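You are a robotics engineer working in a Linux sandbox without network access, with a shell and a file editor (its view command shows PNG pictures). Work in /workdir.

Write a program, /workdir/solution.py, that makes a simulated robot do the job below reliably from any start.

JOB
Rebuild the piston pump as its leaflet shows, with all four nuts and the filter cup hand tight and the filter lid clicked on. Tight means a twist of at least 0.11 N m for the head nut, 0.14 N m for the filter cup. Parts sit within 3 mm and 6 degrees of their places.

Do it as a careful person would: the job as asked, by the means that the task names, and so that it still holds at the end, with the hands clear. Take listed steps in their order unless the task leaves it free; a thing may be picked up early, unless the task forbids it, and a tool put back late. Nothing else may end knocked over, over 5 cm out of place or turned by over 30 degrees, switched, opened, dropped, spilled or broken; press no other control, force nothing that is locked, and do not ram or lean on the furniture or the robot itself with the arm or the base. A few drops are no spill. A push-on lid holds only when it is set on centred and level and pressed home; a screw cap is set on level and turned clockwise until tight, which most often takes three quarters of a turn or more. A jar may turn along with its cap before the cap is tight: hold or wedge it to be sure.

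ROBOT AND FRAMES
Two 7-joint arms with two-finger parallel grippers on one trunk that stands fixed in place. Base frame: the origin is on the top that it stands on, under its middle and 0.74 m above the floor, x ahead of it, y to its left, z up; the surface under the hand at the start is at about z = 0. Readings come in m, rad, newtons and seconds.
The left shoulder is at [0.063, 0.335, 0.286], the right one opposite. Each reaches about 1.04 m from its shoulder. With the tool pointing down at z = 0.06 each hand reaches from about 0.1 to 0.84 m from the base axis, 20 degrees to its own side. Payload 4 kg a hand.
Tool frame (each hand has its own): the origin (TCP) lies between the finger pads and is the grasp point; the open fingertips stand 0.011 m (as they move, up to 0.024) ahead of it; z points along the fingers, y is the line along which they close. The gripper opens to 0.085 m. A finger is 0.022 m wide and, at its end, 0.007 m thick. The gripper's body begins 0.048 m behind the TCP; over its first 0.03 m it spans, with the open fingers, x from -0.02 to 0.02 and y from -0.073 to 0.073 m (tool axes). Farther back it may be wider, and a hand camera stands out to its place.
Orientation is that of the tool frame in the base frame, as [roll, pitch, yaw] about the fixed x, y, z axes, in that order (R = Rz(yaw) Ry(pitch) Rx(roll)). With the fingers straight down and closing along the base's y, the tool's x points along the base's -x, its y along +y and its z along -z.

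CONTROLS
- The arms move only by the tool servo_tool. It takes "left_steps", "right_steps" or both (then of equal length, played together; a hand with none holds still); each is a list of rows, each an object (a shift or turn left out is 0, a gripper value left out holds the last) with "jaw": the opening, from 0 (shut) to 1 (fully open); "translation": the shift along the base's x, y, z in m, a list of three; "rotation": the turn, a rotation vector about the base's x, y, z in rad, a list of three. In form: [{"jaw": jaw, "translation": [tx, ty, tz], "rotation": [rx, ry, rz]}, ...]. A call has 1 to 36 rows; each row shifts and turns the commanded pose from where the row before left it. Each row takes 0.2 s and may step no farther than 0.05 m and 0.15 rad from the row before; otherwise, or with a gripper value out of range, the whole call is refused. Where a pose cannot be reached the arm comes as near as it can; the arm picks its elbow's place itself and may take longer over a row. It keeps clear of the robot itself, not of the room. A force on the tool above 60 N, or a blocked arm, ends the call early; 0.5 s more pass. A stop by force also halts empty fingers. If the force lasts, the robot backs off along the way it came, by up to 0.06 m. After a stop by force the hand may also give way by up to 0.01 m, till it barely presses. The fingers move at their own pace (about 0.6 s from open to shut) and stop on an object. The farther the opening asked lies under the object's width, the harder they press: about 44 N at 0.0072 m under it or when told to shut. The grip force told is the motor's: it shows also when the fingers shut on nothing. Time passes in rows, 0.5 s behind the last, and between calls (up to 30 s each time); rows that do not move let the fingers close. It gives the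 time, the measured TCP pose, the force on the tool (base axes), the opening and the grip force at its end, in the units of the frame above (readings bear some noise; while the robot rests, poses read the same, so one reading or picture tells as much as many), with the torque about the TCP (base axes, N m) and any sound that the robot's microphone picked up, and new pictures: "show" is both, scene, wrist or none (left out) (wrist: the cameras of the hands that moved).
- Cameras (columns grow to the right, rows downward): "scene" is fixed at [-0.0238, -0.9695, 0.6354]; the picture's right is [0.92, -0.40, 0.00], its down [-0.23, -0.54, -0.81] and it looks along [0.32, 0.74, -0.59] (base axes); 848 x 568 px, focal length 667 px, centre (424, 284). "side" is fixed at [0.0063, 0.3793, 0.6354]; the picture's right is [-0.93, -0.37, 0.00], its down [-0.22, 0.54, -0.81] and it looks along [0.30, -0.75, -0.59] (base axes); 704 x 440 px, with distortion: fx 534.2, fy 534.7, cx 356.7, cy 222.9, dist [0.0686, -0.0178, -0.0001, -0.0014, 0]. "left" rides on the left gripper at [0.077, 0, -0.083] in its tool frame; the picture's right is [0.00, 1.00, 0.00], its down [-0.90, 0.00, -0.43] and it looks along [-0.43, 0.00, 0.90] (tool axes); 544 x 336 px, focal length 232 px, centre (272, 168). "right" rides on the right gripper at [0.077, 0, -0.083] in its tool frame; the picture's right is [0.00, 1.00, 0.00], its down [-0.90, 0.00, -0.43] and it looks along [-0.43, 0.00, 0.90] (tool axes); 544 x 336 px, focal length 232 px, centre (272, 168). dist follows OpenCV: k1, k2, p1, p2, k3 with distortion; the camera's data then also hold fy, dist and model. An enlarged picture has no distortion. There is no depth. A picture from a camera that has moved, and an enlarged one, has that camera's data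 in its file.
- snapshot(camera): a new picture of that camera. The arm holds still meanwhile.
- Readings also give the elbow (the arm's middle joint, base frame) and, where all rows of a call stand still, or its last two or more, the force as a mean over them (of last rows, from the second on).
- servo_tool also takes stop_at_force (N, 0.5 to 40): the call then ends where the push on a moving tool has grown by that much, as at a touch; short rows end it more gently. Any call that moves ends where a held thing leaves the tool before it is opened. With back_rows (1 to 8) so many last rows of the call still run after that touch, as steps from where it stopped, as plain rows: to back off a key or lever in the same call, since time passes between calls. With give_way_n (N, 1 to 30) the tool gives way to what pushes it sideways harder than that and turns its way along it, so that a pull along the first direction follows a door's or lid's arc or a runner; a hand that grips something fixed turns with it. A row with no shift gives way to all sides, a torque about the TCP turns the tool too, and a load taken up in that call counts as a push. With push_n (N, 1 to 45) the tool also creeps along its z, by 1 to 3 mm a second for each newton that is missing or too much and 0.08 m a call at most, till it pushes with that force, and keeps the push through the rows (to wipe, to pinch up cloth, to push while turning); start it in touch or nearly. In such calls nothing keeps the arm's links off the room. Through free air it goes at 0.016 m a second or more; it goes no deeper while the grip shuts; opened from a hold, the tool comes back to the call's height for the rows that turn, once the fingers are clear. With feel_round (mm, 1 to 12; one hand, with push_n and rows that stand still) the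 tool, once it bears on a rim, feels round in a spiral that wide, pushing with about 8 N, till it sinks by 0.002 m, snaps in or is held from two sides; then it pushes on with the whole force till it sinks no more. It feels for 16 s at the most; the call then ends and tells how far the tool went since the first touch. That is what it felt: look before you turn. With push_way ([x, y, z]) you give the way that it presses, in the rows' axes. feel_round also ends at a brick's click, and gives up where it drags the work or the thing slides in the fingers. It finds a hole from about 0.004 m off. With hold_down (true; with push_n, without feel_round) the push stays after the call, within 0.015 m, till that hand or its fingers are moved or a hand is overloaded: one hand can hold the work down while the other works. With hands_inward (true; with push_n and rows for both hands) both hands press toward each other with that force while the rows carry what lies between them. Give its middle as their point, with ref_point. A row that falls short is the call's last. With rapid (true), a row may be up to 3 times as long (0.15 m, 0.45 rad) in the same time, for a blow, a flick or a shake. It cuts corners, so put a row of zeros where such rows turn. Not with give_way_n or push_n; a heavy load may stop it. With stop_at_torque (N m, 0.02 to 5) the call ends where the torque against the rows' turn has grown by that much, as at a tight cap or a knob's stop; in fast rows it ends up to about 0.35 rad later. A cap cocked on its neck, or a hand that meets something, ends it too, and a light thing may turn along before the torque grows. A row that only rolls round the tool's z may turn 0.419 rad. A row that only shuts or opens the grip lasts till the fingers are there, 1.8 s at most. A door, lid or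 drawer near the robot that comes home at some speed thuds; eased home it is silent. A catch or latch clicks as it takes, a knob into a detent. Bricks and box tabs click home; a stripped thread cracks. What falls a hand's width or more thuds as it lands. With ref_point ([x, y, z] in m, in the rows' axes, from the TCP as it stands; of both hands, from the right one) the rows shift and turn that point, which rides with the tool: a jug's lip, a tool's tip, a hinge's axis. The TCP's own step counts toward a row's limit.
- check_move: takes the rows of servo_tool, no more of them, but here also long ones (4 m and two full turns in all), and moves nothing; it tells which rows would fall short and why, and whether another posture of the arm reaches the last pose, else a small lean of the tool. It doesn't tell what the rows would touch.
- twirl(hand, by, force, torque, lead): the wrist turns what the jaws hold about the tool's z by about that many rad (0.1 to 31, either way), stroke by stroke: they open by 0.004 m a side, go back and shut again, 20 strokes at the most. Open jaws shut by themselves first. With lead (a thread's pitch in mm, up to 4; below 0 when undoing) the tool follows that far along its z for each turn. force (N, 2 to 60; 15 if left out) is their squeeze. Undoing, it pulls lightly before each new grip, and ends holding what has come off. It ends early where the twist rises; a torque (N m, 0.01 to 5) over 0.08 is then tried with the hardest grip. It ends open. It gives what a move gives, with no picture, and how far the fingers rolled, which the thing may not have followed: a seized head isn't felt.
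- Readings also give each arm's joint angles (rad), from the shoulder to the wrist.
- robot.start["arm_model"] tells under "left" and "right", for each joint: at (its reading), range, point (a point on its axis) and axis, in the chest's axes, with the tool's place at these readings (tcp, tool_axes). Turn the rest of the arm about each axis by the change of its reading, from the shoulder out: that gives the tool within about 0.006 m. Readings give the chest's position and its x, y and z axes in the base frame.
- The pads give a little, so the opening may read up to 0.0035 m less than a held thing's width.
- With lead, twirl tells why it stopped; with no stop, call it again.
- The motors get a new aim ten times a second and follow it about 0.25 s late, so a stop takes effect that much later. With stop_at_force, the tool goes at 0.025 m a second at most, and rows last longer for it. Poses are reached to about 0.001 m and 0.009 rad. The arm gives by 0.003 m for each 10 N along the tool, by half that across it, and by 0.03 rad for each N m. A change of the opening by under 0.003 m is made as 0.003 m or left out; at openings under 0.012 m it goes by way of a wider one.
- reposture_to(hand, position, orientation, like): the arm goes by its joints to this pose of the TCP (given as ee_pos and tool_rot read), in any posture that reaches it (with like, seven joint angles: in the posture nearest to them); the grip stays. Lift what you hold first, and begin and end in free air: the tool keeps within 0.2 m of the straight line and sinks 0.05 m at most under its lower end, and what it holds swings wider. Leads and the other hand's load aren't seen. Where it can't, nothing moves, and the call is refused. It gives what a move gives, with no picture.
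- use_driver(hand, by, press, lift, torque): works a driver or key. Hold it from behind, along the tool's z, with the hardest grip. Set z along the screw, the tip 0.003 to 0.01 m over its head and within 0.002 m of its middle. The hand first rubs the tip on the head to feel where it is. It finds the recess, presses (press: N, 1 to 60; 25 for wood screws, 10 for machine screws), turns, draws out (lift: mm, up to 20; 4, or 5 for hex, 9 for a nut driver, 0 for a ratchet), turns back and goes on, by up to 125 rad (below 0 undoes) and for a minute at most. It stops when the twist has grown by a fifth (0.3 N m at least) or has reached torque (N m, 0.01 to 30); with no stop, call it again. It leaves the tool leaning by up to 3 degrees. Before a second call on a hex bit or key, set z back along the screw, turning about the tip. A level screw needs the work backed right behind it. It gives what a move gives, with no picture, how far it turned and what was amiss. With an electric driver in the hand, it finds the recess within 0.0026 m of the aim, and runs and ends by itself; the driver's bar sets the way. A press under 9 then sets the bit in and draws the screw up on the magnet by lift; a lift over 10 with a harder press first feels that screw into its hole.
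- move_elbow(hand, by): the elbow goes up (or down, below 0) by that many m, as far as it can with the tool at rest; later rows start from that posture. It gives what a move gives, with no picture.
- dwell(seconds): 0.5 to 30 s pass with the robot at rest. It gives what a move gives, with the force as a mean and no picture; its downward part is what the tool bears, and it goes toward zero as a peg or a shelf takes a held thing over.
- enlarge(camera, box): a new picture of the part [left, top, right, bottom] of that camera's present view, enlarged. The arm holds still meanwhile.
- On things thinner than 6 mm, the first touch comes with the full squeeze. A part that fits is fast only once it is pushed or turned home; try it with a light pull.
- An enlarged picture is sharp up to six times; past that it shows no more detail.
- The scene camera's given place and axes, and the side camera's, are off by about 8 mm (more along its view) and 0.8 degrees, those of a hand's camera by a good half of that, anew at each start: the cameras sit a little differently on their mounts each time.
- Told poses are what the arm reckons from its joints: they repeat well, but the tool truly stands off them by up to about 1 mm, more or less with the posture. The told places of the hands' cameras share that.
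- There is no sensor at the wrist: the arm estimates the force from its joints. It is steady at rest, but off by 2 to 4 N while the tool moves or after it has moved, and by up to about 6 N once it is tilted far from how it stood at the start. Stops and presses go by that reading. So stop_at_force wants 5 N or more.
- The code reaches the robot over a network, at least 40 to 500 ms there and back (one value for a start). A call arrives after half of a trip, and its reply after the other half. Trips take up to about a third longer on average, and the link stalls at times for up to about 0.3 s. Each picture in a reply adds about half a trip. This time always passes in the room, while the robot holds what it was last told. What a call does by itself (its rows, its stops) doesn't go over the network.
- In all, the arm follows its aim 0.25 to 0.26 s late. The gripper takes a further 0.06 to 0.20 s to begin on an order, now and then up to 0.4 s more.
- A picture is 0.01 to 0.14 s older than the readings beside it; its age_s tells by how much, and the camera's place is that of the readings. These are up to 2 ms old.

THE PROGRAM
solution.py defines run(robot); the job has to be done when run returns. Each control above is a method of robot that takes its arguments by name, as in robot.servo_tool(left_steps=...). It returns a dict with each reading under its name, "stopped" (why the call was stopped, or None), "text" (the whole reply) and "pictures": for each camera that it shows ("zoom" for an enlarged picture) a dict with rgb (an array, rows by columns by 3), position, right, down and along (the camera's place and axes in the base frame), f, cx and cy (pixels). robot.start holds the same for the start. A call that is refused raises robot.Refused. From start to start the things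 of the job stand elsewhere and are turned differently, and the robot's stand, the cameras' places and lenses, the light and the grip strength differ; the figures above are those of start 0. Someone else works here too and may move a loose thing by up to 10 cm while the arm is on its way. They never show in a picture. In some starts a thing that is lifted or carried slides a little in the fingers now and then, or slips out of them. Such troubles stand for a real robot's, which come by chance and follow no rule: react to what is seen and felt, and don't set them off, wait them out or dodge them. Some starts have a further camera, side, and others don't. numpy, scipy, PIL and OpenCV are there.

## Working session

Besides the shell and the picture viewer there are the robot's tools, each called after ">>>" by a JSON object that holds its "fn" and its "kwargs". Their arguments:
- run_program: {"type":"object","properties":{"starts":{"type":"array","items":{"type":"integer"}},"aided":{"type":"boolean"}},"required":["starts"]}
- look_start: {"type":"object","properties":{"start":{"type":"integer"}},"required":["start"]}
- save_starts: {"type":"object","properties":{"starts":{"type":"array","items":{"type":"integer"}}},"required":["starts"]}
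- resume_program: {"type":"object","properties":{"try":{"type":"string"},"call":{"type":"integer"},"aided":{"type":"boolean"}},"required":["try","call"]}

Start 0 reads:
clock: 0.0
left_ee_pos: [0.5434, -0.0082, 0.3001]
left_tool_rot: [-3.141, 0.0, 3.141]
left_wrist_force: [0.0, 0.0, 0.0]
left_moment: [0.0, 0.0, 0.0]
left_gripper_width: 0.0851
left_grasp_force: 0.0
left_joint angles: [0.553, 0.721, -0.141, 0.834, 0.093, 1.592, 2.485]
left_elbow: [0.2988, 0.1891, 0.6021]
right_ee_pos: [0.4064, -0.5703, 0.2772]
right_tool_rot: [3.142, 0.0, -3.142]
right_wrist_force: [0.0, 0.0, 0.0]
right_moment: [0.0, 0.0, 0.0]
right_gripper_width: 0.0851
right_grasp_force: 0.0
right_joint angles: [-0.297, 0.307, 0.421, 1.611, -0.131, 1.251, -2.4]
right_elbow: [0.1821, -0.374, 0.6859]
chest position: [-0.0, -0.0, 0.2858]
chest axes: [[1.0, 0.0, 0.0], [0.0, 1.0, 0.0], [0.0, 0.0, 1.0]]
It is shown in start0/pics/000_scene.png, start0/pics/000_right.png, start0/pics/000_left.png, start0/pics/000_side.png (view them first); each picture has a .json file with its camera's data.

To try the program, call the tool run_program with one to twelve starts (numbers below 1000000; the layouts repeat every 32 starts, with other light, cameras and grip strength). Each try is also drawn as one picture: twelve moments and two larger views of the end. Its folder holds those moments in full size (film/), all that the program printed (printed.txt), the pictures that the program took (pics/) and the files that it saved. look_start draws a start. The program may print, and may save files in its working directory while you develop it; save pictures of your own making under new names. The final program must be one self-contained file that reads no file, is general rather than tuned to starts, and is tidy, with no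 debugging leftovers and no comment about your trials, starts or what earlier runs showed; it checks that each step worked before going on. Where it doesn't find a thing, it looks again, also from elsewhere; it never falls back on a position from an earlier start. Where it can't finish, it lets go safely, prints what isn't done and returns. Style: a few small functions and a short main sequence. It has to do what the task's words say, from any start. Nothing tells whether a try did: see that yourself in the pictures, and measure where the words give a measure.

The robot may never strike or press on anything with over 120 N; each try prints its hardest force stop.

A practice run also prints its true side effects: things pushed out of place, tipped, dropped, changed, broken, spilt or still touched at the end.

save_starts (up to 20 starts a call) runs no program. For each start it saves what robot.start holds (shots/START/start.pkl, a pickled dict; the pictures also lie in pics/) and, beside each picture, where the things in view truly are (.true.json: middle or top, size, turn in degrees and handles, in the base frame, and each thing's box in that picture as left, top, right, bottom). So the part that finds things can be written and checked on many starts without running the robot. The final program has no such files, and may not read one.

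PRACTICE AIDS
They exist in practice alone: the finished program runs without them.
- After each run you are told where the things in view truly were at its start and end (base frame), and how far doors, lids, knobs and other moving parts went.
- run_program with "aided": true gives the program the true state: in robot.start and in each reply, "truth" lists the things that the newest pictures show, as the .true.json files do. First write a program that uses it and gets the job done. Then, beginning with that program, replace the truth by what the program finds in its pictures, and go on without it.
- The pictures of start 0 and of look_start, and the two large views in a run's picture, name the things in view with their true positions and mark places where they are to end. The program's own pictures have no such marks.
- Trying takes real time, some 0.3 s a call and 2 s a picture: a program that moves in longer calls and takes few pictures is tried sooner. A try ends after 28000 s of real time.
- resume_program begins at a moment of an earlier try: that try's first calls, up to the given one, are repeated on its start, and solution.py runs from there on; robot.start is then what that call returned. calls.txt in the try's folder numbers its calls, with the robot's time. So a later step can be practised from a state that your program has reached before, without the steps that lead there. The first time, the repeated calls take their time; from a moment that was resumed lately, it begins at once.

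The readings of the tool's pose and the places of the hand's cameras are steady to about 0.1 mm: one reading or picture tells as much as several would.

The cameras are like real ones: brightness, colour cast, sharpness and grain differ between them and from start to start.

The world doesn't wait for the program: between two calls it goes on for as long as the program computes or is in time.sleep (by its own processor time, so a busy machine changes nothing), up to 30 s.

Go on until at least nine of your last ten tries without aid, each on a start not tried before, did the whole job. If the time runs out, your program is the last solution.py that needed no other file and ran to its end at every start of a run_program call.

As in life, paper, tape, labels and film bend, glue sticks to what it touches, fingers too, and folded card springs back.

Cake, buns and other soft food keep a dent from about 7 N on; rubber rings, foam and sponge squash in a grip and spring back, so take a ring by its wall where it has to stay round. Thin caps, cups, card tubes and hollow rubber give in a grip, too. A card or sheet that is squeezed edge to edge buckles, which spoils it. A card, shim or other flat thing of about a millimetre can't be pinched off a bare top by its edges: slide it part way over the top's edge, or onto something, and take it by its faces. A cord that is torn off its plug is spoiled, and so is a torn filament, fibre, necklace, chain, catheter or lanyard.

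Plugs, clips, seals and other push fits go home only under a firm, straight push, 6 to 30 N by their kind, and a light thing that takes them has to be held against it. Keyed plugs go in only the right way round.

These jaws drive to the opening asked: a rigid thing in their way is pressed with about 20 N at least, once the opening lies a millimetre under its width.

```bash
cd /workdir; ls -laR . | head -50; cat start0/pics/*.json; nproc; free -g; python3 -V; pip list 2>/dev/null
```

```text
.:
total 16
drwxr-xr-x  4 agent agent 4096 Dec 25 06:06 .
drwxr-xr-x 22 root  root  4096 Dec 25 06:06 ..
drwxr-xr-x  2 agent agent 4096 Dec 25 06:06 pics
drwxr-xr-x  3 agent agent 4096 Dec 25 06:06 start0

./pics:
total 8
drwxr-xr-x 2 agent agent 4096 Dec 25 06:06 .
drwxr-xr-x 4 agent agent 4096 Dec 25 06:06 ..

./start0:
total 12
drwxr-xr-x 3 agent agent 4096 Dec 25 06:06 .
drwxr-xr-x 4 agent agent 4096 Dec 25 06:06 ..
drwxr-xr-x 2 agent agent 4096 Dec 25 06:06 pics

./start0/pics:
total 1944
drwxr-xr-x 2 agent agent   4096 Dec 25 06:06 .
drwxr-xr-x 3 agent agent   4096 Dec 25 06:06 ..
-rw-r--r-- 1 agent agent    197 Jan  1  1970 000_left.json
-rw-r--r-- 1 agent agent 279076 Jan  1  1970 000_left.png
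-rw-r--r-- 1 agent agent    191 Jan  1  1970 000_right.json
-rw-r--r-- 1 agent agent 298741 Jan  1  1970 000_right.png
-rw-r--r-- 1 agent agent    198 Jan  1  1970 000_scene.json
-rw-r--r-- 1 agent agent 839225 Jan  1  1970 000_scene.png
-rw-r--r-- 1 agent agent    278 Jan  1  1970 000_side.json
-rw-r--r-- 1 agent agent 541181 Jan  1  1970 000_side.png
{"position": [0.4656, -0.0091, 0.3833], "right": [-0.0004, 1.0, 0.0012], "down": [0.9024, -0.0002, 0.4308], "along": [0.4308, 0.0012, -0.9024], "f": 232.5, "cx": 272.0, "cy": 168.0, "age_s": 0.103}{"position": [0.329, -0.5693, 0.3596], "right": [-0.0, 1.0, 0.0013], "down": [0.9023, -0.0005, 0.4311], "along": [0.4311, 0.0012, -0.9023], "f": 232.5, "cx": 272.0, "cy": 168.0, "age_s": 0.1}{"position": [-0.0238, -0.9695, 0.6354], "right": [0.9166, -0.3999, 0.0], "down": [-0.234, -0.5363, -0.811], "along": [0.3243, 0.7433, -0.5851], "f": 667.1, "cx": 424.0, "cy": 284.0, "age_s": 0.094}{"position": [0.0063, 0.3793, 0.6354], "right": [-0.9273, -0.3744, 0.0], "down": [-0.2198, 0.5443, -0.8096], "along": [0.3031, -0.7507, -0.587], "f": 534.2, "cx": 356.7, "cy": 222.9, "fy": 534.7, "dist": [0.0686, -0.0178, -0.0001, -0.0014, 0], "model": "radial", "age_s": 0.106}2
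               total        used        free      shared  buff/cache   available
Mem:               3           0           3           0           0           3
Swap:              0           0           0
Python 3.13.15
```

View /workdir/start0/pics/000_scene.png

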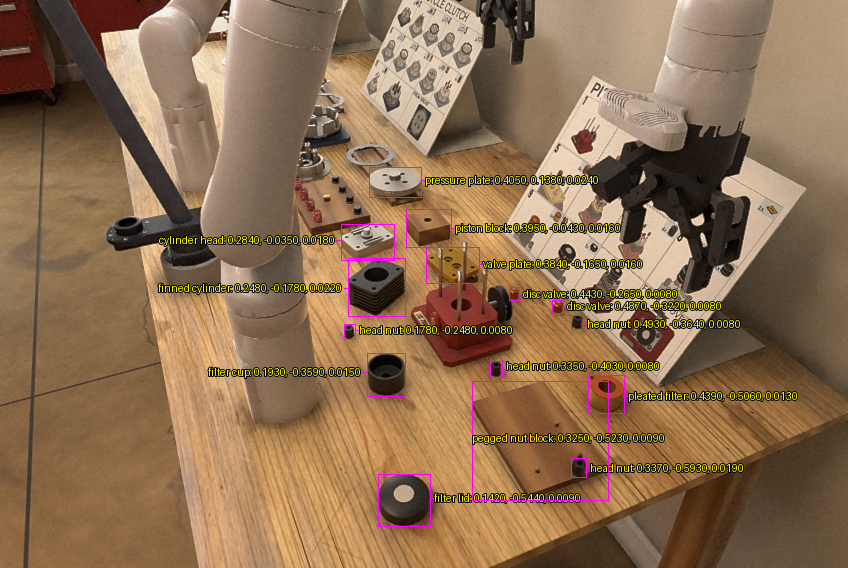

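View /workdir/start0/pics/000_right.png

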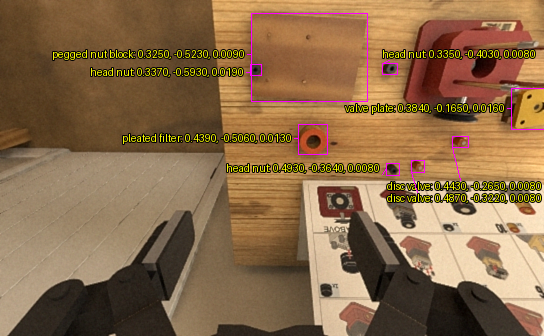

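View /workdir/start0/pics/000_left.png

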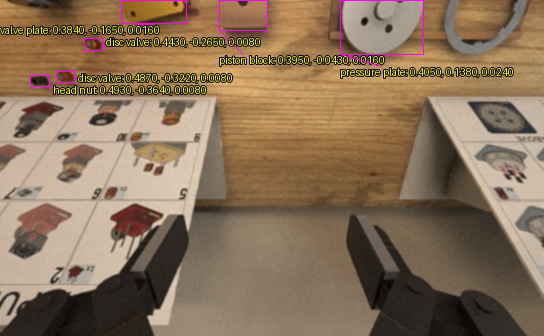

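View /workdir/start0/pics/000_side.png

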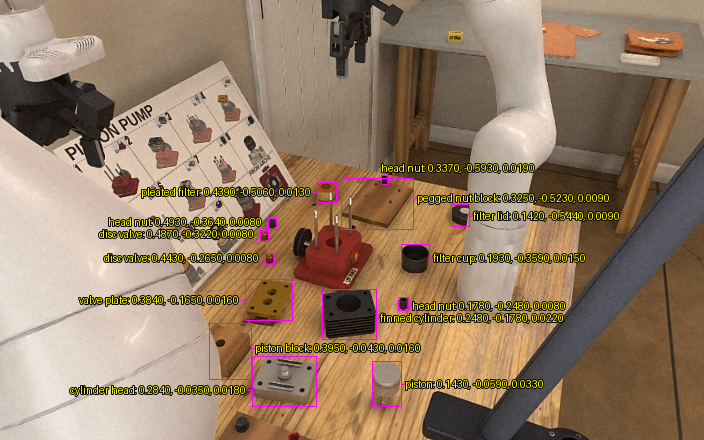

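>>> {"fn": "save_starts", "kwargs": {"starts": [0,1,2,3,4,5,6,7,8,9,10,11,12,13,14,15]}}

```text
shots/0: start.pkl, pics/000_scene.true.json, pics/000_right.true.json, pics/000_left.true.json, pics/000_side.true.json
shots/1: start.pkl, pics/000_scene.true.json, pics/000_right.true.json, pics/000_left.true.json, pics/000_side.true.json
shots/2: start.pkl, pics/000_scene.true.json, pics/000_right.true.json, pics/000_left.true.json, pics/000_side.true.json
shots/3: start.pkl, pics/000_scene.true.json, pics/000_right.true.json, pics/000_left.true.json, pics/000_side.true.json
shots/4: start.pkl, pics/000_scene.true.json, pics/000_right.true.json, pics/000_left.true.json, pics/000_side.true.json
shots/5: start.pkl, pics/000_scene.true.json, pics/000_right.true.json, pics/000_left.true.json, pics/000_side.true.json
shots/6: start.pkl, pics/000_scene.true.json, pics/000_right.true.json, pics/000_left.true.json, pics/000_side.true.json
shots/7: start.pkl, pics/000_scene.true.json, pics/000_right.true.json, pics/000_left.true.json, pics/000_side.true.json
shots/8: start.pkl, pics/000_scene.true.json, pics/000_right.true.json, pics/000_left.true.json, pics/000_side.true.json
shots/9: start.pkl, pics/000_scene.true.json, pics/000_right.true.json, pics/000_left.true.json, pics/000_side.true.json
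shots/10: start.pkl, pics/000_scene.true.json, pics/000_right.true.json, pics/000_left.true.json, pics/000_side.true.json
shots/11: start.pkl, pics/000_scene.true.json, pics/000_right.true.json, pics/000_left.true.json, pics/000_side.true.json
shots/12: start.pkl, pics/000_scene.true.json, pics/000_right.true.json, pics/000_left.true.json, pics/000_side.true.json
shots/13: start.pkl, pics/000_scene.true.json, pics/000_right.true.json, pics/000_left.true.json, pics/000_side.true.json
shots/14: start.pkl, pics/000_scene.true.json, pics/000_right.true.json, pics/000_left.true.json, pics/000_side.true.json
shots/15: start.pkl, pics/000_scene.true.json, pics/000_right.true.json, pics/000_left.true.json, pics/000_side.true.json
```

>>> {"fn": "look_start", "kwargs": {"start": 1}}

```text
clock: 0.0
left_ee_pos: [0.457, -0.0509, 0.3641]
left_tool_rot: [-3.141, 0.0, -3.14]
left_wrist_force: [0.0, 0.0, 0.0]
left_moment: [0.0, 0.0, 0.0]
left_gripper_width: 0.0852
left_grasp_force: 0.1
left_joint angles: [0.785, 0.602, 0.054, 0.838, -0.031, 1.702, 2.396]
left_elbow: [0.232, 0.165, 0.632]
right_ee_pos: [0.4326, -0.616, 0.2849]
right_tool_rot: [-3.14, 0.0, 3.141]
right_wrist_force: [0.0, 0.0, 0.0]
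right_moment: [0.0, 0.0, 0.0]
right_gripper_width: 0.0852
right_grasp_force: 0.1
right_joint angles: [-0.468, 0.405, 0.288, 1.429, -0.115, 1.323, -2.379]
right_elbow: [0.207, -0.41, 0.672]
chest position: [0.0002, -0.0001, 0.2858]
chest axes: [[1.0, 0.0004, 0.0], [-0.0004, 1.0, 0.0], [0.0, 0.0, 1.0]]
pictures: runs/002_start1/pics/000_scene.png, runs/002_start1/pics/000_right.png, runs/002_start1/pics/000_left.png, runs/002_start1/pics/000_side.png
```

View /workdir/runs/002_start1/pics/000_scene.png

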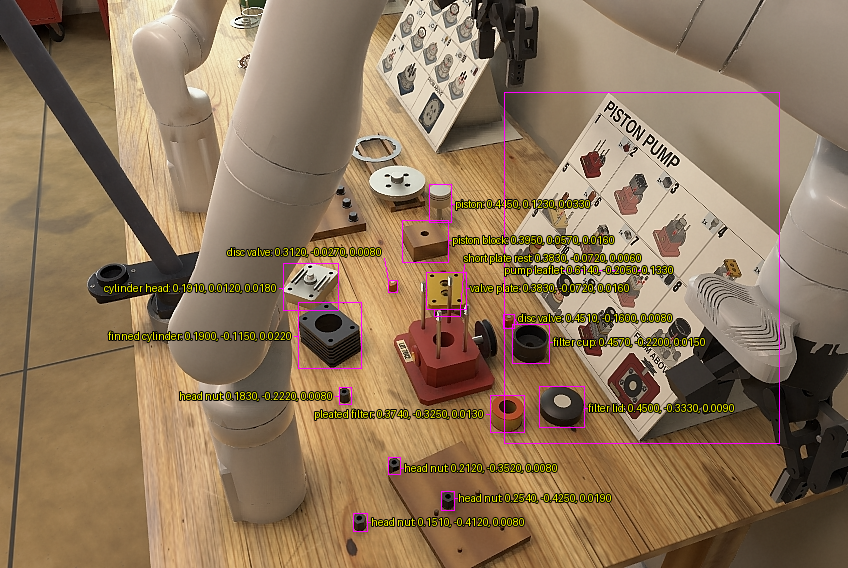

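View /workdir/runs/002_start1/pics/000_side.png

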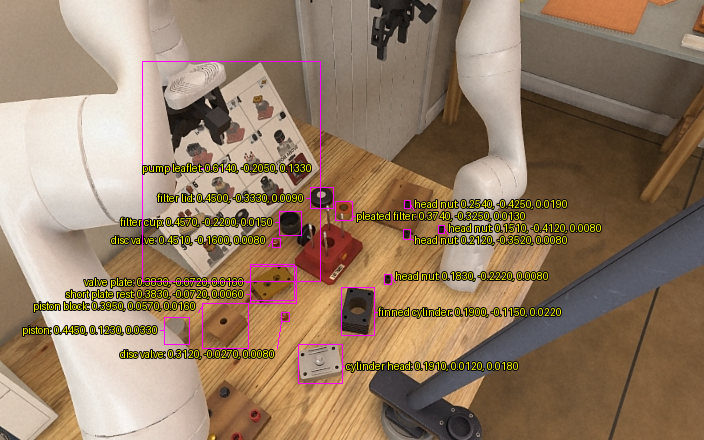

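>>> {"fn": "save_starts", "kwargs": {"starts": [16,17,18,19,20,21,22,23,24,25,26,27,28,29,30,31]}}

```text
shots/16: start.pkl, pics/000_scene.true.json, pics/000_right.true.json, pics/000_left.true.json, pics/000_side.true.json
shots/17: start.pkl, pics/000_scene.true.json, pics/000_right.true.json, pics/000_left.true.json, pics/000_side.true.json
shots/18: start.pkl, pics/000_scene.true.json, pics/000_right.true.json, pics/000_left.true.json, pics/000_side.true.json
shots/19: start.pkl, pics/000_scene.true.json, pics/000_right.true.json, pics/000_left.true.json, pics/000_side.true.json
shots/20: start.pkl, pics/000_scene.true.json, pics/000_right.true.json, pics/000_left.true.json, pics/000_side.true.json
shots/21: start.pkl, pics/000_scene.true.json, pics/000_right.true.json, pics/000_left.true.json, pics/000_side.true.json
shots/22: start.pkl, pics/000_scene.true.json, pics/000_right.true.json, pics/000_left.true.json, pics/000_side.true.json
shots/23: start.pkl, pics/000_scene.true.json, pics/000_right.true.json, pics/000_left.true.json, pics/000_side.true.json
shots/24: start.pkl, pics/000_scene.true.json, pics/000_right.true.json, pics/000_left.true.json, pics/000_side.true.json
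shots/25: start.pkl, pics/000_scene.true.json, pics/000_right.true.json, pics/000_left.true.json, pics/000_side.true.json
shots/26: start.pkl, pics/000_scene.true.json, pics/000_right.true.json, pics/000_left.true.json, pics/000_side.true.json
shots/27: start.pkl, pics/000_scene.true.json, pics/000_right.true.json, pics/000_left.true.json, pics/000_side.true.json
shots/28: start.pkl, pics/000_scene.true.json, pics/000_right.true.json, pics/000_left.true.json, pics/000_side.true.json
shots/29: start.pkl, pics/000_scene.true.json, pics/000_right.true.json, pics/000_left.true.json, pics/000_side.true.json
shots/30: start.pkl, pics/000_scene.true.json, pics/000_right.true.json, pics/000_left.true.json, pics/000_side.true.json
shots/31: start.pkl, pics/000_scene.true.json, pics/000_right.true.json, pics/000_left.true.json, pics/000_side.true.json
```

```bash
cd /workdir; cat > summ.py <<'E'
import json,glob,pickle,collections,numpy as np
A=collections.defaultdict(list)
for s in range(32):
    d=pickle.load(open(f'shots/{s}/start.pkl','rb'))
    t=json.load(open(f'shots/{s}/pics/000_scene.true.json'))['things']
    print(s,list(d['pictures']),d['left_ee_pos'],d['right_ee_pos'],d['chest position'],d['pictures']['scene']['position'],len(t))
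    for x in t: A[x['name']].append((s,*x['centre'],x['yaw'],x['tilt'],*x['size']))
for n,v in A.items():
    v=np.array(v);print(n,len(v),v[:,1:].min(0),v[:,1:].max(0))
E
python3 summ.py; cat runs/002_start1/pics/*true.json | head -c 3000; ls runs/002_start1/pics
```

```text
0 ['scene', 'right', 'left', 'side'] [0.5434, -0.0082, 0.3001] [0.4064, -0.5703, 0.2772] [-0.0, -0.0, 0.2858] [-0.0238 -0.9695  0.6354] 16
1 ['scene', 'right', 'left', 'side'] [0.457, -0.0509, 0.3641] [0.4326, -0.616, 0.2849] [0.0002, -0.0001, 0.2858] [ 0.0591 -0.8848  0.7709] 16
2 ['scene', 'right', 'left', 'side'] [0.4587, -0.0357, 0.364] [0.3824, -0.4972, 0.3419] [0.0002, 0.0001, 0.2858] [ 0.2015 -0.8254  0.769 ] 16
3 ['scene', 'right', 'left', 'side'] [0.4557, -0.06, 0.3637] [0.4265, -0.6237, 0.2763] [-0.0001, 0.0, 0.2857] [0.3876 0.5217 0.6792] 16
000_left.json
000_left.png
000_right.json
000_right.png
000_scene.json
000_scene.png
000_side.json
000_side.pngTraceback (most recent call last):
  File "/workdir/summ.py", line 7, in <module>
    for x in t: A[x['name']].append((s,*x['centre'],x['yaw'],x['tilt'],*x['size']))
                                                    ~^^^^^^^
KeyError: 'yaw'
cat: 'runs/002_start1/pics/*true.json': No such file or directory
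```

```bash
cd /workdir; cat > summ.py <<'E'
import json,glob,pickle,collections,numpy as np
np.set_printoptions(suppress=True,linewidth=200)
A=collections.defaultdict(list)
for s in range(32):
    d=pickle.load(open(f'shots/{s}/start.pkl','rb'))
    t=json.load(open(f'shots/{s}/pics/000_scene.true.json'))['things']
    print(s,d['left_ee_pos'],d['right_ee_pos'],d['chest position'],d['pictures']['scene']['position'],d['pictures']['side']['position'],len(t))
    for x in t:
        if 'yaw' not in x: print('   ',x); continue
        A[x['name']].append((s,*x['centre'],x['yaw'],x['tilt'],*x['size']))
for n,v in A.items():
    v=np.array(v);print(n,len(v),v[:,1:].min(0),v[:,1:].max(0))
E
python3 summ.py
python3 - <<'E'
from PIL import Image
for k in range(2):
    W=Image.new('RGB',(4*500,4*335))
    for i in range(16):
        s=k*16+i
        W.paste(Image.open(f'/workdir/shots/{s}/pics/000_scene.png').resize((500,335)),((i%4)*500,(i//4)*335))
    W.save(f'/workdir/pics/mont{k}.jpg',quality=90)
E
```

```text
0 [0.5434, -0.0082, 0.3001] [0.4064, -0.5703, 0.2772] [-0.0, -0.0, 0.2858] [-0.0238 -0.9695  0.6354] [0.0063 0.3793 0.6354] 16
1 [0.457, -0.0509, 0.3641] [0.4326, -0.616, 0.2849] [0.0002, -0.0001, 0.2858] [ 0.0591 -0.8848  0.7709] [-0.0627  0.2567  0.8675] 16
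2 [0.4587, -0.0357, 0.364] [0.3824, -0.4972, 0.3419] [0.0002, 0.0001, 0.2858] [ 0.2015 -0.8254  0.769 ] [-0.2516  0.4394  0.6209] 16
3 [0.4557, -0.06, 0.3637] [0.4265, -0.6237, 0.2763] [-0.0001, 0.0, 0.2857] [0.3876 0.5217 0.6792] [-0.029  -0.9715  0.6806] 16
    {'name': 'light switch rocker', 'centre': [0.686, -0.25, 0.453], 'handles': [[0.686, -0.25, 0.433]], 'moves': 'turns', 'axis': [0.0, -1.0, 0.0], 'pivot': [0.687, -0.25, 0.453], 'now': 7.0, 'shut_open': [-7.0, 7.0]}
4 [0.4594, -0.021, 0.3632] [0.4057, -0.5801, 0.2795] [0.0002, -0.0001, 0.286] [ 0.1398 -0.9112  0.6592] [-0.5574  0.9613  1.055 ] 16
5 [0.4591, -0.0281, 0.3639] [0.4153, -0.6276, 0.2831] [0.0001, 0.0001, 0.2857] [ 0.456  -0.2624  1.0252] [-0.057   0.1648  0.8224] 16
6 [0.4571, -0.0506, 0.3639] [0.3839, -0.5213, 0.3482] [0.0, -0.0001, 0.2859] [ 0.1022 -1.034   0.4373] [-0.0844 -0.0439  0.9941] 16
7 [0.4556, -0.065, 0.3638] [0.4223, -0.5526, 0.3454] [-0.0, -0.0001, 0.2859] [-0.2821  0.4528  0.4999] [-0.2893  0.4116  1.1358] 16
8 [0.4582, -0.0377, 0.3638] [0.4159, -0.6271, 0.2787] [0.0001, -0.0, 0.2858] [-0.3855  0.3399  0.7114] [0.4622 0.4918 0.7104] 16
9 [0.456, -0.0581, 0.3635] [0.4392, -0.611, 0.257] [0.0, -0.0, 0.2857] [ 0.0999 -0.9875  0.6388] [-0.225   0.3499  0.6384] 16
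10 [0.5354, -0.093, 0.2658] [0.4882, -0.4861, 0.3528] [0.0, -0.0001, 0.2858] [ 0.367  -0.918   0.6691] [-0.1502  0.2903  0.8984] 16
    {'name': 'light switch rocker', 'centre': [0.736, -0.3, 0.453], 'handles': [[0.736, -0.3, 0.433]], 'moves': 'turns', 'axis': [0.0, -1.0, 0.0], 'pivot': [0.737, -0.3, 0.453], 'now': 7.0, 'shut_open': [-7.0, 7.0]}
11 [0.4596, -0.0132, 0.3635] [0.37, -0.5064, 0.3329] [0.0001, -0.0001, 0.2858] [0.3707 0.6523 0.3398] [-0.0757  0.3014  0.8754] 16
    {'name': 'light switch rocker', 'centre': [0.686, -0.25, 0.453], 'handles': [[0.686, -0.25, 0.433]], 'moves': 'turns', 'axis': [0.0, -1.0, 0.0], 'pivot': [0.687, -0.25, 0.453], 'now': 7.0, 'shut_open': [-7.0, 7.0]}
12 [0.54, -0.0604, 0.2889] [0.4554, -0.5993, 0.2646] [0.0001, -0.0002, 0.2859] [-0.1036 -0.9923  0.4741] [-0.222   0.3696  0.5404] 16
13 [0.4598, 0.019, 0.3643] [0.4514, -0.6174, 0.2806] [-0.0001, -0.0001, 0.2858] [-0.281   0.3688  0.6308] [ 0.1759 -0.9582  0.7079] 16
14 [0.4586, -0.0328, 0.364] [0.3342, -0.5175, 0.3341] [-0.0001, -0.0001, 0.2858] [0.4456 0.4686 0.8035] [-0.1294 -0.1258  1.0377] 16
15 [0.456, -0.061, 0.3641] [0.3927, -0.5152, 0.315] [0.0001, -0.0001, 0.2859] [ 0.0386 -0.8951  0.6116] [0.4371 0.4898 0.6607] 16
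16 [0.4601, -0.0059, 0.3639] [0.4128, -0.4722, 0.3548] [-0.0, -0.0001, 0.2859] [ 0.0302 -0.9121  0.6415] [0.4308 0.6267 0.6409] 16
17 [0.4595, -0.0206, 0.3632] [0.4663, -0.5589, 0.2954] [-0.0002, -0.0, 0.2856] [ 0.1087 -0.9403  0.6283] [-0.1316  0.3458  0.6282] 16
    {'name': 'light switch rocker', 'centre': [0.736, -0.4, 0.453], 'handles': [[0.736, -0.4, 0.433]], 'moves': 'turns', 'axis': [0.0, -1.0, 0.0], 'pivot': [0.737, -0.4, 0.453], 'now': 7.0, 'shut_open': [-7.0, 7.0], 'box': [827, 0, 848, 57]}
18 [0.4564, 0.0532, 0.3634] [0.4961, -0.3564, 0.2589] [-0.0001, -0.0001, 0.2857] [-0.3     0.4217  0.7701] [ 0.1963 -0.8486  0.6187] 16
19 [0.456, -0.0626, 0.3649] [0.4244, -0.4615, 0.2744] [0.0001, 0.0, 0.2856] [ 0.2277 -0.861   0.6561] [-0.2672  0.3435  0.6928] 16
20 [0.4518, -0.085, 0.2783] [0.4016, -0.4815, 0.359] [-0.0, 0.0002, 0.2859] [-0.0188 -1.1078  0.7521] [-0.4551 -1.2141  1.5101] 16
21 [0.4597, -0.0117, 0.3643] [0.4089, -0.4205, 0.3588] [-0.0, 0.0001, 0.2857] [ 0.105  -0.9662  0.4561] [-0.294   0.4405  0.6483] 16
    {'name': 'light switch rocker', 'centre': [0.736, -0.3, 0.453], 'handles': [[0.737, -0.3, 0.433]], 'moves': 'turns', 'axis': [0.0, -1.0, 0.0], 'pivot': [0.737, -0.3, 0.453], 'now': 7.0, 'shut_open': [-7.0, 7.0]}
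22 [0.5391, -0.0708, 0.2886] [0.4825, -0.5178, 0.2879] [0.0003, -0.0001, 0.2859] [-0.3104  0.4301  0.3301] [-0.2423  0.4057  1.1062] 16
23 [0.3691, -0.0718, 0.3505] [0.3758, -0.393, 0.3264] [-0.0001, 0.0, 0.2859] [-0.1831  0.3704  0.7519] [ 0.3925 -0.8676  0.7511] 16
24 [0.4592, -0.0198, 0.3639] [0.4325, -0.6114, 0.2862] [0.0001, -0.0, 0.2857] [ 0.0264 -0.8974  0.8265] [ 0.4279 -1.1062  0.4131] 16
25 [0.3635, 0.0965, 0.3417] [0.4636, -0.284, 0.3478] [0.0, -0.0001, 0.2858] [ 0.2103 -0.9211  0.3757] [-0.2141  0.3733  0.8276] 16
    {'name': 'light switch rocker', 'centre': [0.686, -0.25, 0.453], 'handles': [[0.687, -0.25, 0.433]], 'moves': 'turns', 'axis': [0.0, -1.0, 0.0], 'pivot': [0.687, -0.25, 0.453], 'now': 7.0, 'shut_open': [-7.0, 7.0], 'box': [841, 0, 848, 14]}
26 [0.369, -0.0737, 0.3547] [0.3469, -0.4916, 0.3605] [-0.0, 0.0001, 0.2857] [-0.0983 -1.1724  0.6617] [-0.352  -1.7725  1.0331] 16
27 [0.4602, 0.0144, 0.365] [0.5206, -0.4488, 0.2941] [0.0001, -0.0, 0.2858] [0.5632 0.5121 0.796 ] [-0.1641  0.3997  0.8865] 16
    {'name': 'light switch rocker', 'centre': [0.686, -0.25, 0.453], 'handles': [[0.687, -0.25, 0.433]], 'moves': 'turns', 'axis': [0.0, -1.0, 0.0], 'pivot': [0.687, -0.25, 0.453], 'now': 7.0, 'shut_open': [-7.0, 7.0]}
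28 [0.455, -0.0663, 0.364] [0.0637, -0.8015, 0.2732] [0.0, 0.0001, 0.2858] [ 0.2722 -0.7846  1.0539] [ 0.0032 -1.2876  0.541 ] 16
29 [0.5428, -0.0254, 0.2834] [0.4242, -0.6032, 0.2764] [-0.0001, 0.0, 0.2857] [0.4504 0.4796 0.7505] [-0.2691 -0.9015  0.4077] 16
    {'name': 'light switch rocker', 'centre': [0.686, -0.25, 0.453], 'handles': [[0.686, -0.25, 0.433]], 'moves': 'turns', 'axis': [0.0, -1.0, 0.0], 'pivot': [0.687, -0.25, 0.453], 'now': 7.0, 'shut_open': [-7.0, 7.0]}
30 [0.4521, -0.085, 0.316] [0.3685, -0.554, 0.3641] [-0.0, -0.0, 0.2858] [-0.055  -0.9041  0.6209] [-0.2333  0.1992  0.7898] 16
31 [0.4524, -0.0823, 0.3169] [0.2083, -0.7816, 0.2675] [0.0001, 0.0, 0.2858] [ 0.5703 -0.9843  0.7758] [-0.1618 -0.9739  0.7605] 16
finned cylinder 32 [   0.085   -0.537    0.022 -171.       0.       0.078    0.056    0.044] [  0.471   0.232   0.022 171.      0.      0.078   0.056   0.044]
piston 32 [   0.104   -0.45     0.033 -178.       0.       0.038    0.038    0.066] [  0.568   0.24    0.033 170.      0.      0.038   0.038   0.066]
valve plate 32 [   0.218   -0.31     0.016 -119.       0.       0.078    0.056    0.008] [  0.434   0.098   0.016 -54.      0.      0.078   0.056   0.008]
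disc valve 64 [   0.098   -0.703    0.008 -179.       0.       0.015    0.015    0.016] [  0.488   0.103   0.019 175.      0.      0.015   0.015   0.016]
cylinder head 32 [   0.072   -0.425    0.018 -168.       0.       0.078    0.056    0.035] [  0.458   0.198   0.018 178.      0.      0.078   0.056   0.035]
pleated filter 32 [   0.084   -0.723    0.013 -179.       0.       0.042    0.042    0.026] [  0.604  -0.049   0.013 179.      0.      0.042   0.042   0.026]
head nut 128 [   0.026   -0.739    0.007 -180.       0.       0.015    0.015    0.016] [  0.493   0.036   0.019 173.     93.      0.015   0.015   0.016]
filter cup 32 [  -0.013   -0.573    0.015 -178.       0.       0.05     0.05     0.03 ] [  0.47    0.031   0.015 174.      0.      0.05    0.05    0.03 ]
filter lid 32 [   0.015   -0.734    0.009 -177.       0.       0.057    0.057    0.018] [  0.561  -0.182   0.009 179.      0.      0.057   0.057   0.018]
pegged nut block 6 [  0.205  -0.645   0.009 -92.      0.      0.15    0.104   0.018] [  0.325  -0.267   0.009 -71.      0.      0.15    0.104   0.018]
piston block 13 [   0.345   -0.193    0.016 -115.       0.       0.06     0.06     0.031] [  0.461   0.207   0.016 -87.      0.      0.06    0.06    0.031]
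pressure plate 4 [   0.355   -0.012    0.024 -104.       0.       0.103    0.103    0.024] [   0.405    0.138    0.024 -104.       0.       0.103    0.103    0.024]
pump leaflet 25 [  0.554  -0.233   0.133 -94.      0.      0.42    0.193   0.265] [  0.617   0.048   0.133 -88.      0.      0.42    0.193   0.265]
short plate rest 22 [   0.307   -0.072    0.006 -119.       0.       0.09     0.039    0.012] [  0.434   0.098   0.006 -56.      0.      0.09    0.039   0.012]
pump crankcase 16 [  0.288  -0.405   0.067 -90.      0.      0.132   0.124   0.134] [  0.338  -0.055   0.067 -90.      0.      0.132   0.124   0.134]
spring bolt 2 [  0.298  -0.046   0.018 -90.      0.      0.018   0.018   0.023] [  0.298  -0.046   0.018 -90.      0.      0.018   0.018   0.023]
```

View /workdir/pics/mont0.jpg

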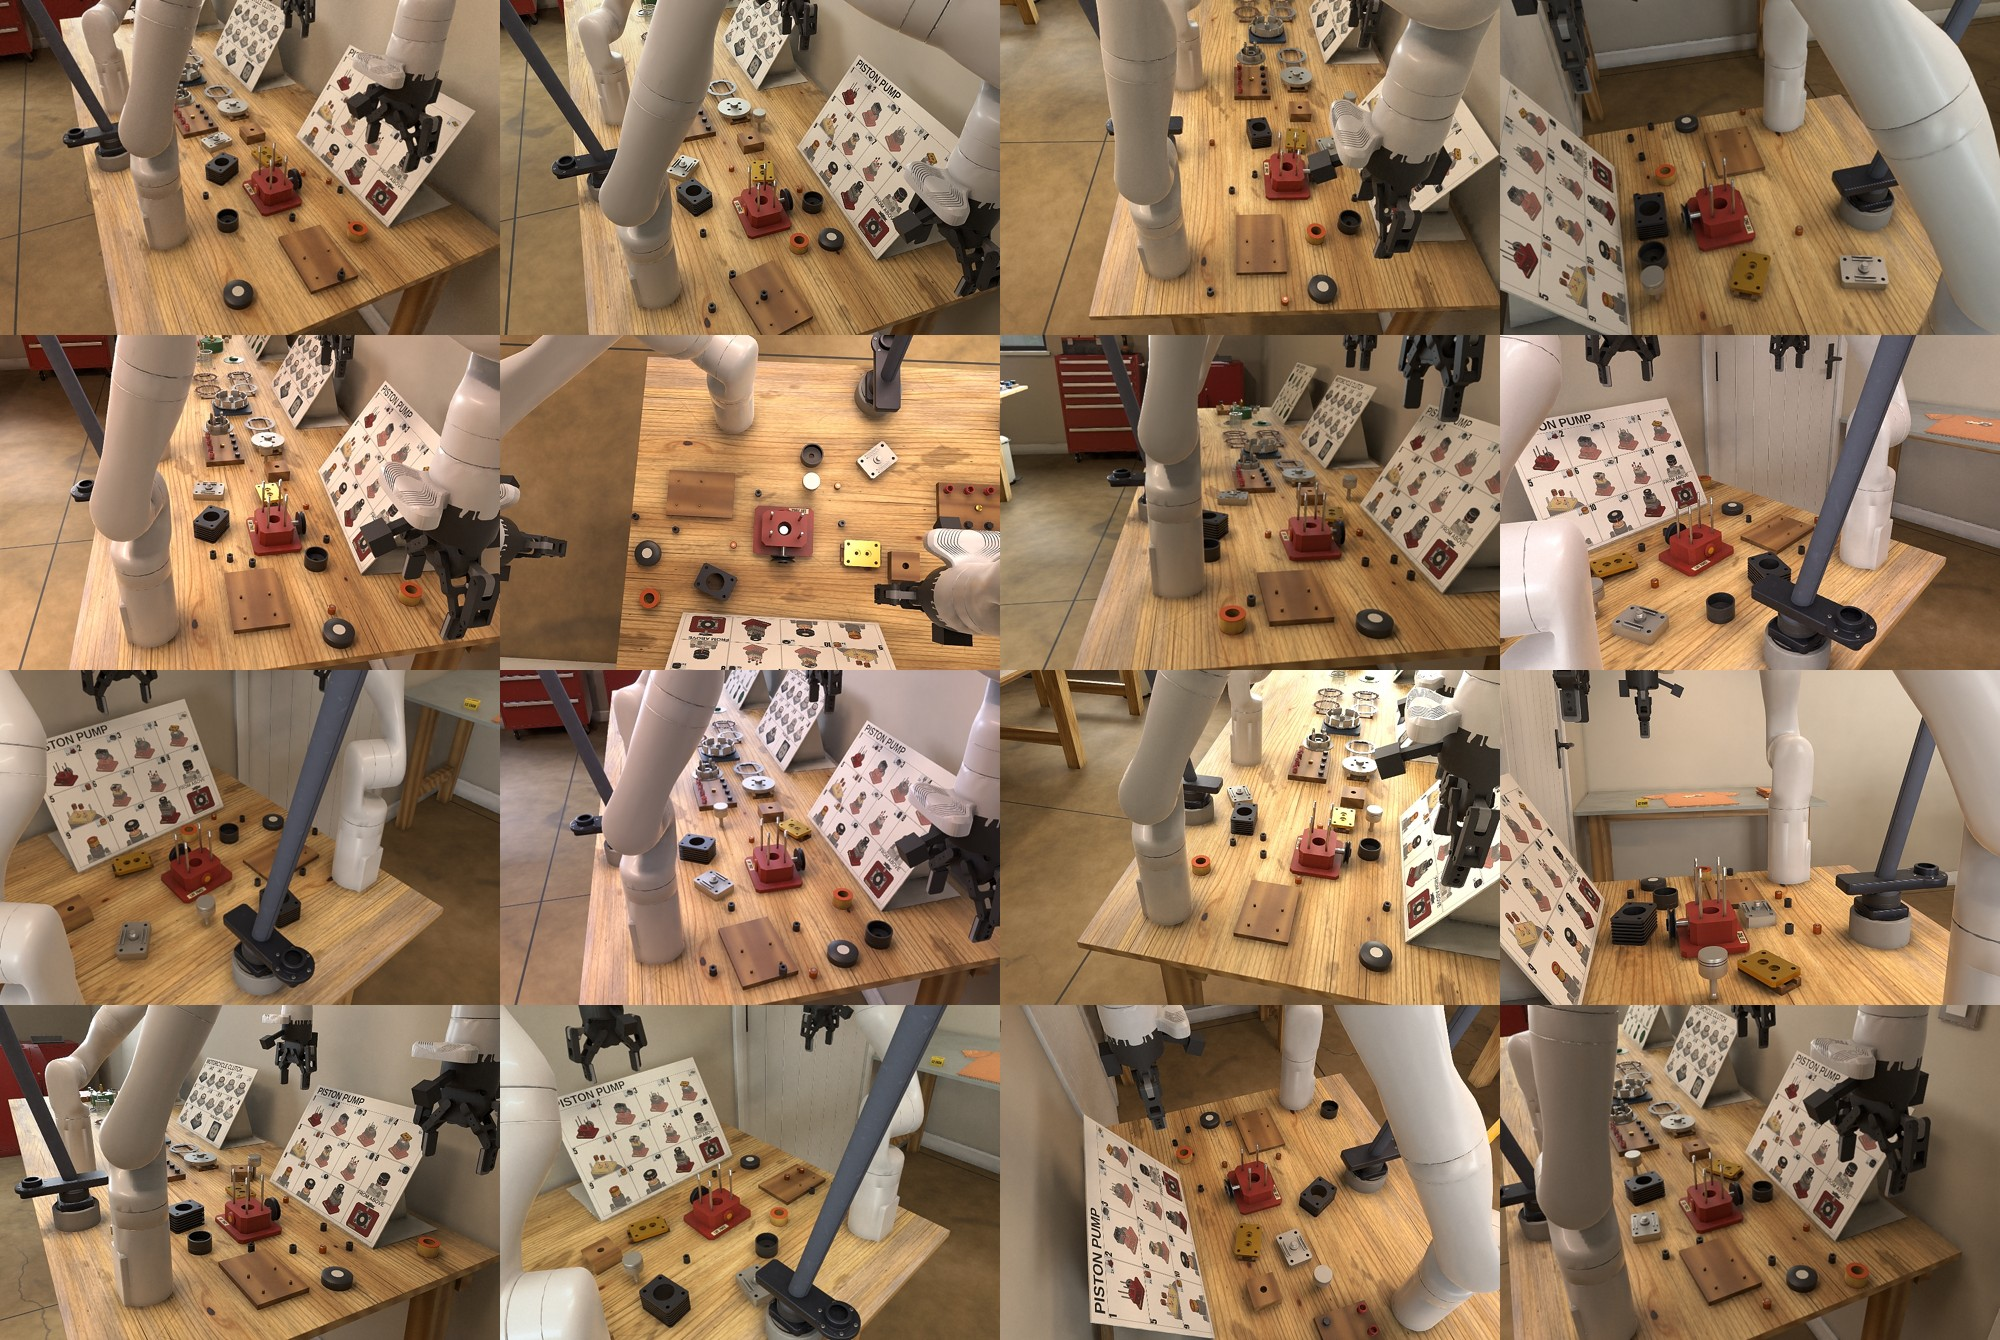

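```bash
cd /workdir; cat > solution.py <<'E'
import numpy as np, cv2
def run(robot):
    def z(cam,box,n):
        r=robot.enlarge(camera=cam,box=box)
        p=r['pictures']['zoom']; print(n,p['rgb'].shape,{k:v for k,v in p.items() if k!='rgb'}, r['text'][:300])
        cv2.imwrite(n+'.png',p['rgb'][...,::-1])
    z('scene',[0,100,340,370],'all')
    z('scene',[10,130,170,250],'a')
    z('scene',[140,110,300,230],'b')
    z('scene',[20,220,180,340],'c')
    z('scene',[160,200,320,320],'d')
    print([m for m in dir(robot) if not m.startswith('_')])
E
```

```text
(no output)
```

>>> {"fn": "run_program", "kwargs": {"starts": [7], "aided": true}}

```text
start 7: the program ran to its end; ended at 1 s after 5 calls; force stops 0; side effects: none; picture: runs/004_start7/film.png
truly, at the start (base frame, m): finned cylinder middle [0.152, -0.125, 0.022], turned 157.0 degrees; piston middle [0.32, 0.144, 0.033], turned -167.0 degrees; valve plate middle [0.417, 0.044, 0.016], turned -106.0 degrees; disc valve middle [0.219, -0.408, 0.008], turned 53.0 degrees; disc valve middle [0.31, 0.024, 0.008], turned -37.0 degrees; cylinder head middle [0.232, 0.116, 0.018], turned 17.0 degrees; pleated filter middle [0.604, -0.399, 0.013], turned 17.0 degrees; head nut middle [0.167, -0.261, 0.008], turned 51.0 degrees; head nut middle [0.352, -0.303, 0.008], turned 162.0 degrees; head nut middle [0.439, -0.044, 0.008], turned -151.0 degrees; head nut middle [0.454, -0.125, 0.008], turned -48.0 degrees; filter cup middle [0.156, 0.004, 0.015], turned -110.0 degrees; filter lid middle [0.423, -0.322, 0.009], turned 128.0 degrees; pump leaflet middle [0.608, -0.105, 0.133], turned -93.0 degrees; pump crankcase middle [0.338, -0.105, 0.067], turned -90.0 degrees; short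 plate rest middle [0.417, 0.044, 0.006], turned -106.0 degrees
truly, at the end (base frame, m): finned cylinder middle [0.152, -0.125, 0.022], turned 157.0 degrees; piston middle [0.32, 0.144, 0.033], turned -167.0 degrees; valve plate middle [0.417, 0.044, 0.016], turned -106.0 degrees; disc valve middle [0.219, -0.408, 0.008], turned 53.0 degrees; disc valve middle [0.31, 0.024, 0.008], turned -37.0 degrees; cylinder head middle [0.232, 0.116, 0.018], turned 17.0 degrees; pleated filter middle [0.604, -0.399, 0.013], turned 17.0 degrees; head nut middle [0.167, -0.261, 0.008], turned 51.0 degrees; head nut middle [0.352, -0.303, 0.008], turned 162.0 degrees; head nut middle [0.439, -0.044, 0.008], turned -151.0 degrees; head nut middle [0.454, -0.125, 0.008], turned -48.0 degrees; filter cup middle [0.156, 0.004, 0.015], turned -110.0 degrees; filter lid middle [0.423, -0.322, 0.009], turned 128.0 degrees; pump leaflet middle [0.608, -0.105, 0.133], turned -93.0 degrees; pump crankcase middle [0.338, -0.105, 0.067], turned -90.0 degrees; short plate rest middle [0.417, 0.044, 0.006], turned -106.0 degrees
all (568, 848, 3) {'position': array([-0.2821,  0.4528,  0.4999]), 'right': array([-0.7706, -0.6374,  0.    ]), 'down': array([-0.2613,  0.3159, -0.9121]), 'along': array([ 0.5814, -0.7028, -0.4099]), 'f': 1576.0, 'cx': 892.0, 'cy': 387.1, 'age_s': 0.089} 2.10 times; it has an f, cx and cy of its own
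a (568, 848, 3) {'position': array([-0.2821,  0.4528,  0.4999]), 'right': array([-0.7706, -0.6374,  0.    ]), 'down': array([-0.2613,  0.3159, -0.9121]), 'along': array([ 0.5814, -0.7028, -0.4099]), 'f': 3545.9, 'cx': 2004.9, 'cy': 728.9, 'age_s': 0.08} 4.73 times; it has an f, cx and cy of its own
b (568, 848, 3) {'position': array([-0.2821,  0.4528,  0.4999]), 'right': array([-0.7706, -0.6374,  0.    ]), 'down': array([-0.2613,  0.3159, -0.9121]), 'along': array([ 0.5814, -0.7028, -0.4099]), 'f': 3545.9, 'cx': 1389.6, 'cy': 823.6, 'age_s': 0.083} 4.73 times; it has an f, cx and cy of its own
c (568, 848, 3) {'position': array([-0.2821,  0.4528,  0.4999]), 'right': array([-0.7706, -0.6374,  0.    ]), 'down': array([-0.2613,  0.3159, -0.9121]), 'along': array([ 0.5814, -0.7028, -0.4099]), 'f': 3545.9, 'cx': 1957.6, 'cy': 302.9, 'age_s': 0.107} 4.73 times; it has an f, cx and cy of its own
d (568, 848, 3) {'position': array([-0.2821,  0.4528,  0.4999]), 'right': array([-0.7706, -0.6374,  0.    ]), 'down': array([-0.2613,  0.3159, -0.9121]), 'along': array([ 0.5814, -0.7028, -0.4099]), 'f': 3545.9, 'cx': 1294.9, 'cy': 397.6, 'age_s': 0.097} 4.73 times; it has an f, cx and cy of its own
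['Refused', 'start']
```

```bash
cd /workdir; ls -R runs/004_start7; cat runs/004_start7/calls.txt
```

```text
runs/004_start7:
a.png
all.png
b.png
c.png
calls.txt
d.png
film
film.png
pics
printed.txt
solution.py

runs/004_start7/film:
00_0s.png
01_0s.png
02_0s.png
03_0s.png
04_0s.png
05_0s.png
06_1s.png
07_1s.png
08_1s.png
09_1s.png
10_1s.png
11_1s.png

runs/004_start7/pics:
000_left.json
000_left.png
000_right.json
000_right.png
000_scene.json
000_scene.png
000_side.json
000_side.png
001_zoom.json
001_zoom.png
002_zoom.json
002_zoom.png
003_zoom.json
003_zoom.png
004_zoom.json
004_zoom.png
005_zoom.json
005_zoom.png
1 0.1 s enlarge
2 0.3 s enlarge
3 0.4 s enlarge
4 0.6 s enlarge
5 0.8 s enlarge
```

View /workdir/runs/004_start7/all.png

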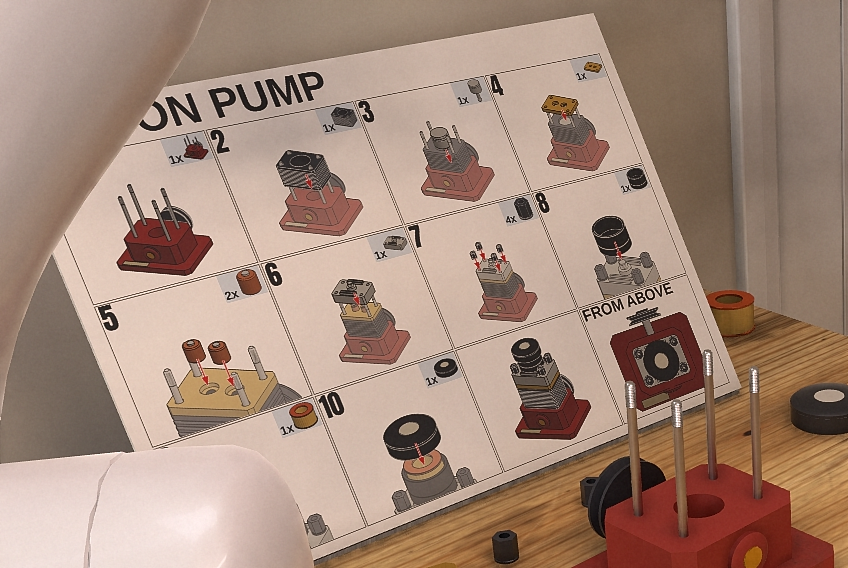

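View /workdir/runs/004_start7/film.png

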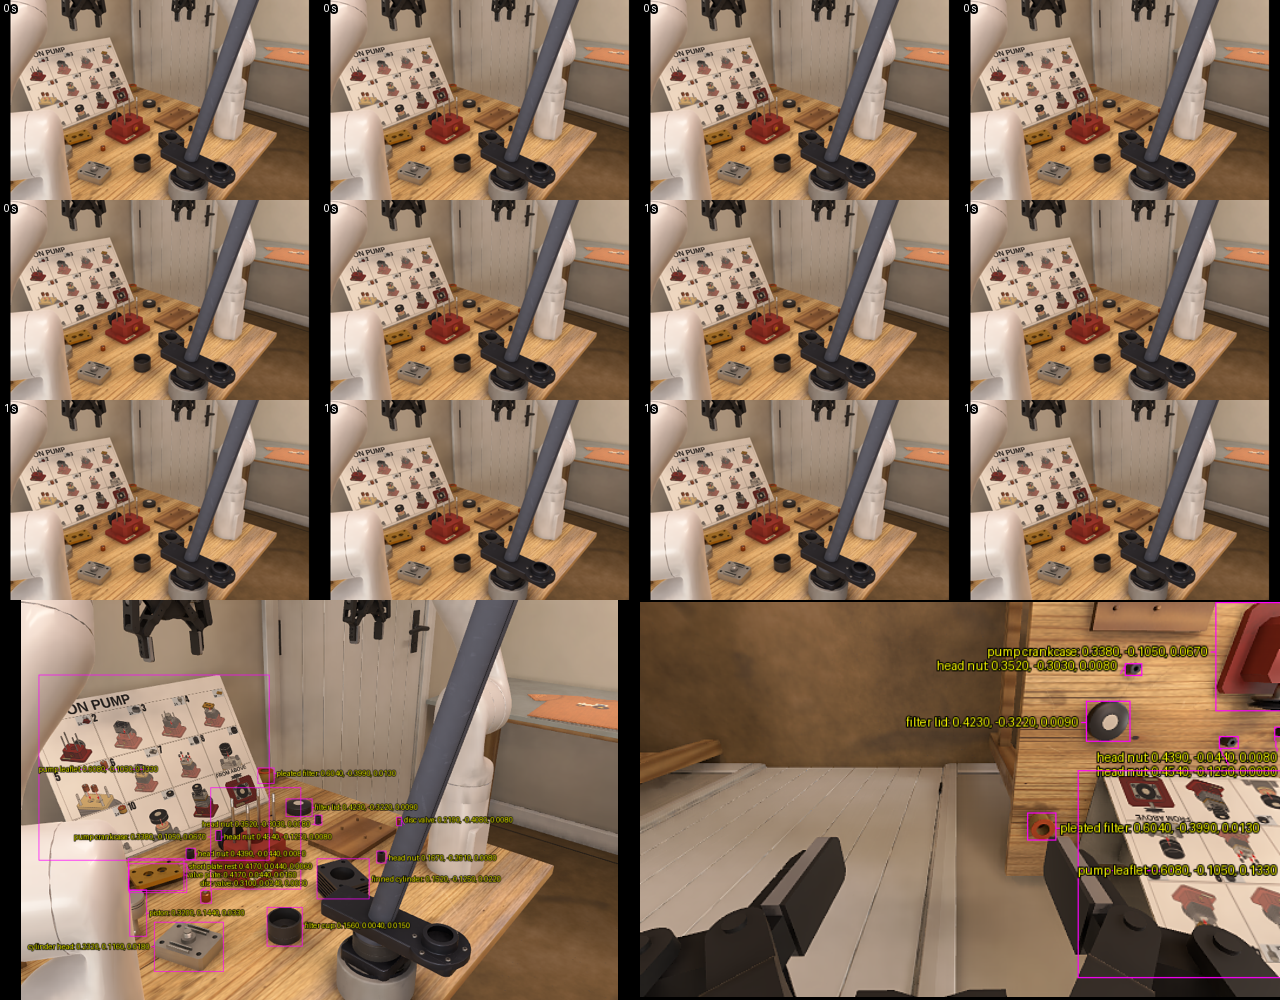

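```bash
cd /workdir; python3 - <<'E'
from PIL import Image
W=Image.new('RGB',(848*2,568*2))
for i,n in enumerate('abcd'):
    W.paste(Image.open(f'runs/004_start7/{n}.png'),((i%2)*848,(i//2)*568))
W.save('pics/m.png')
E
```

```text
(no output)
```

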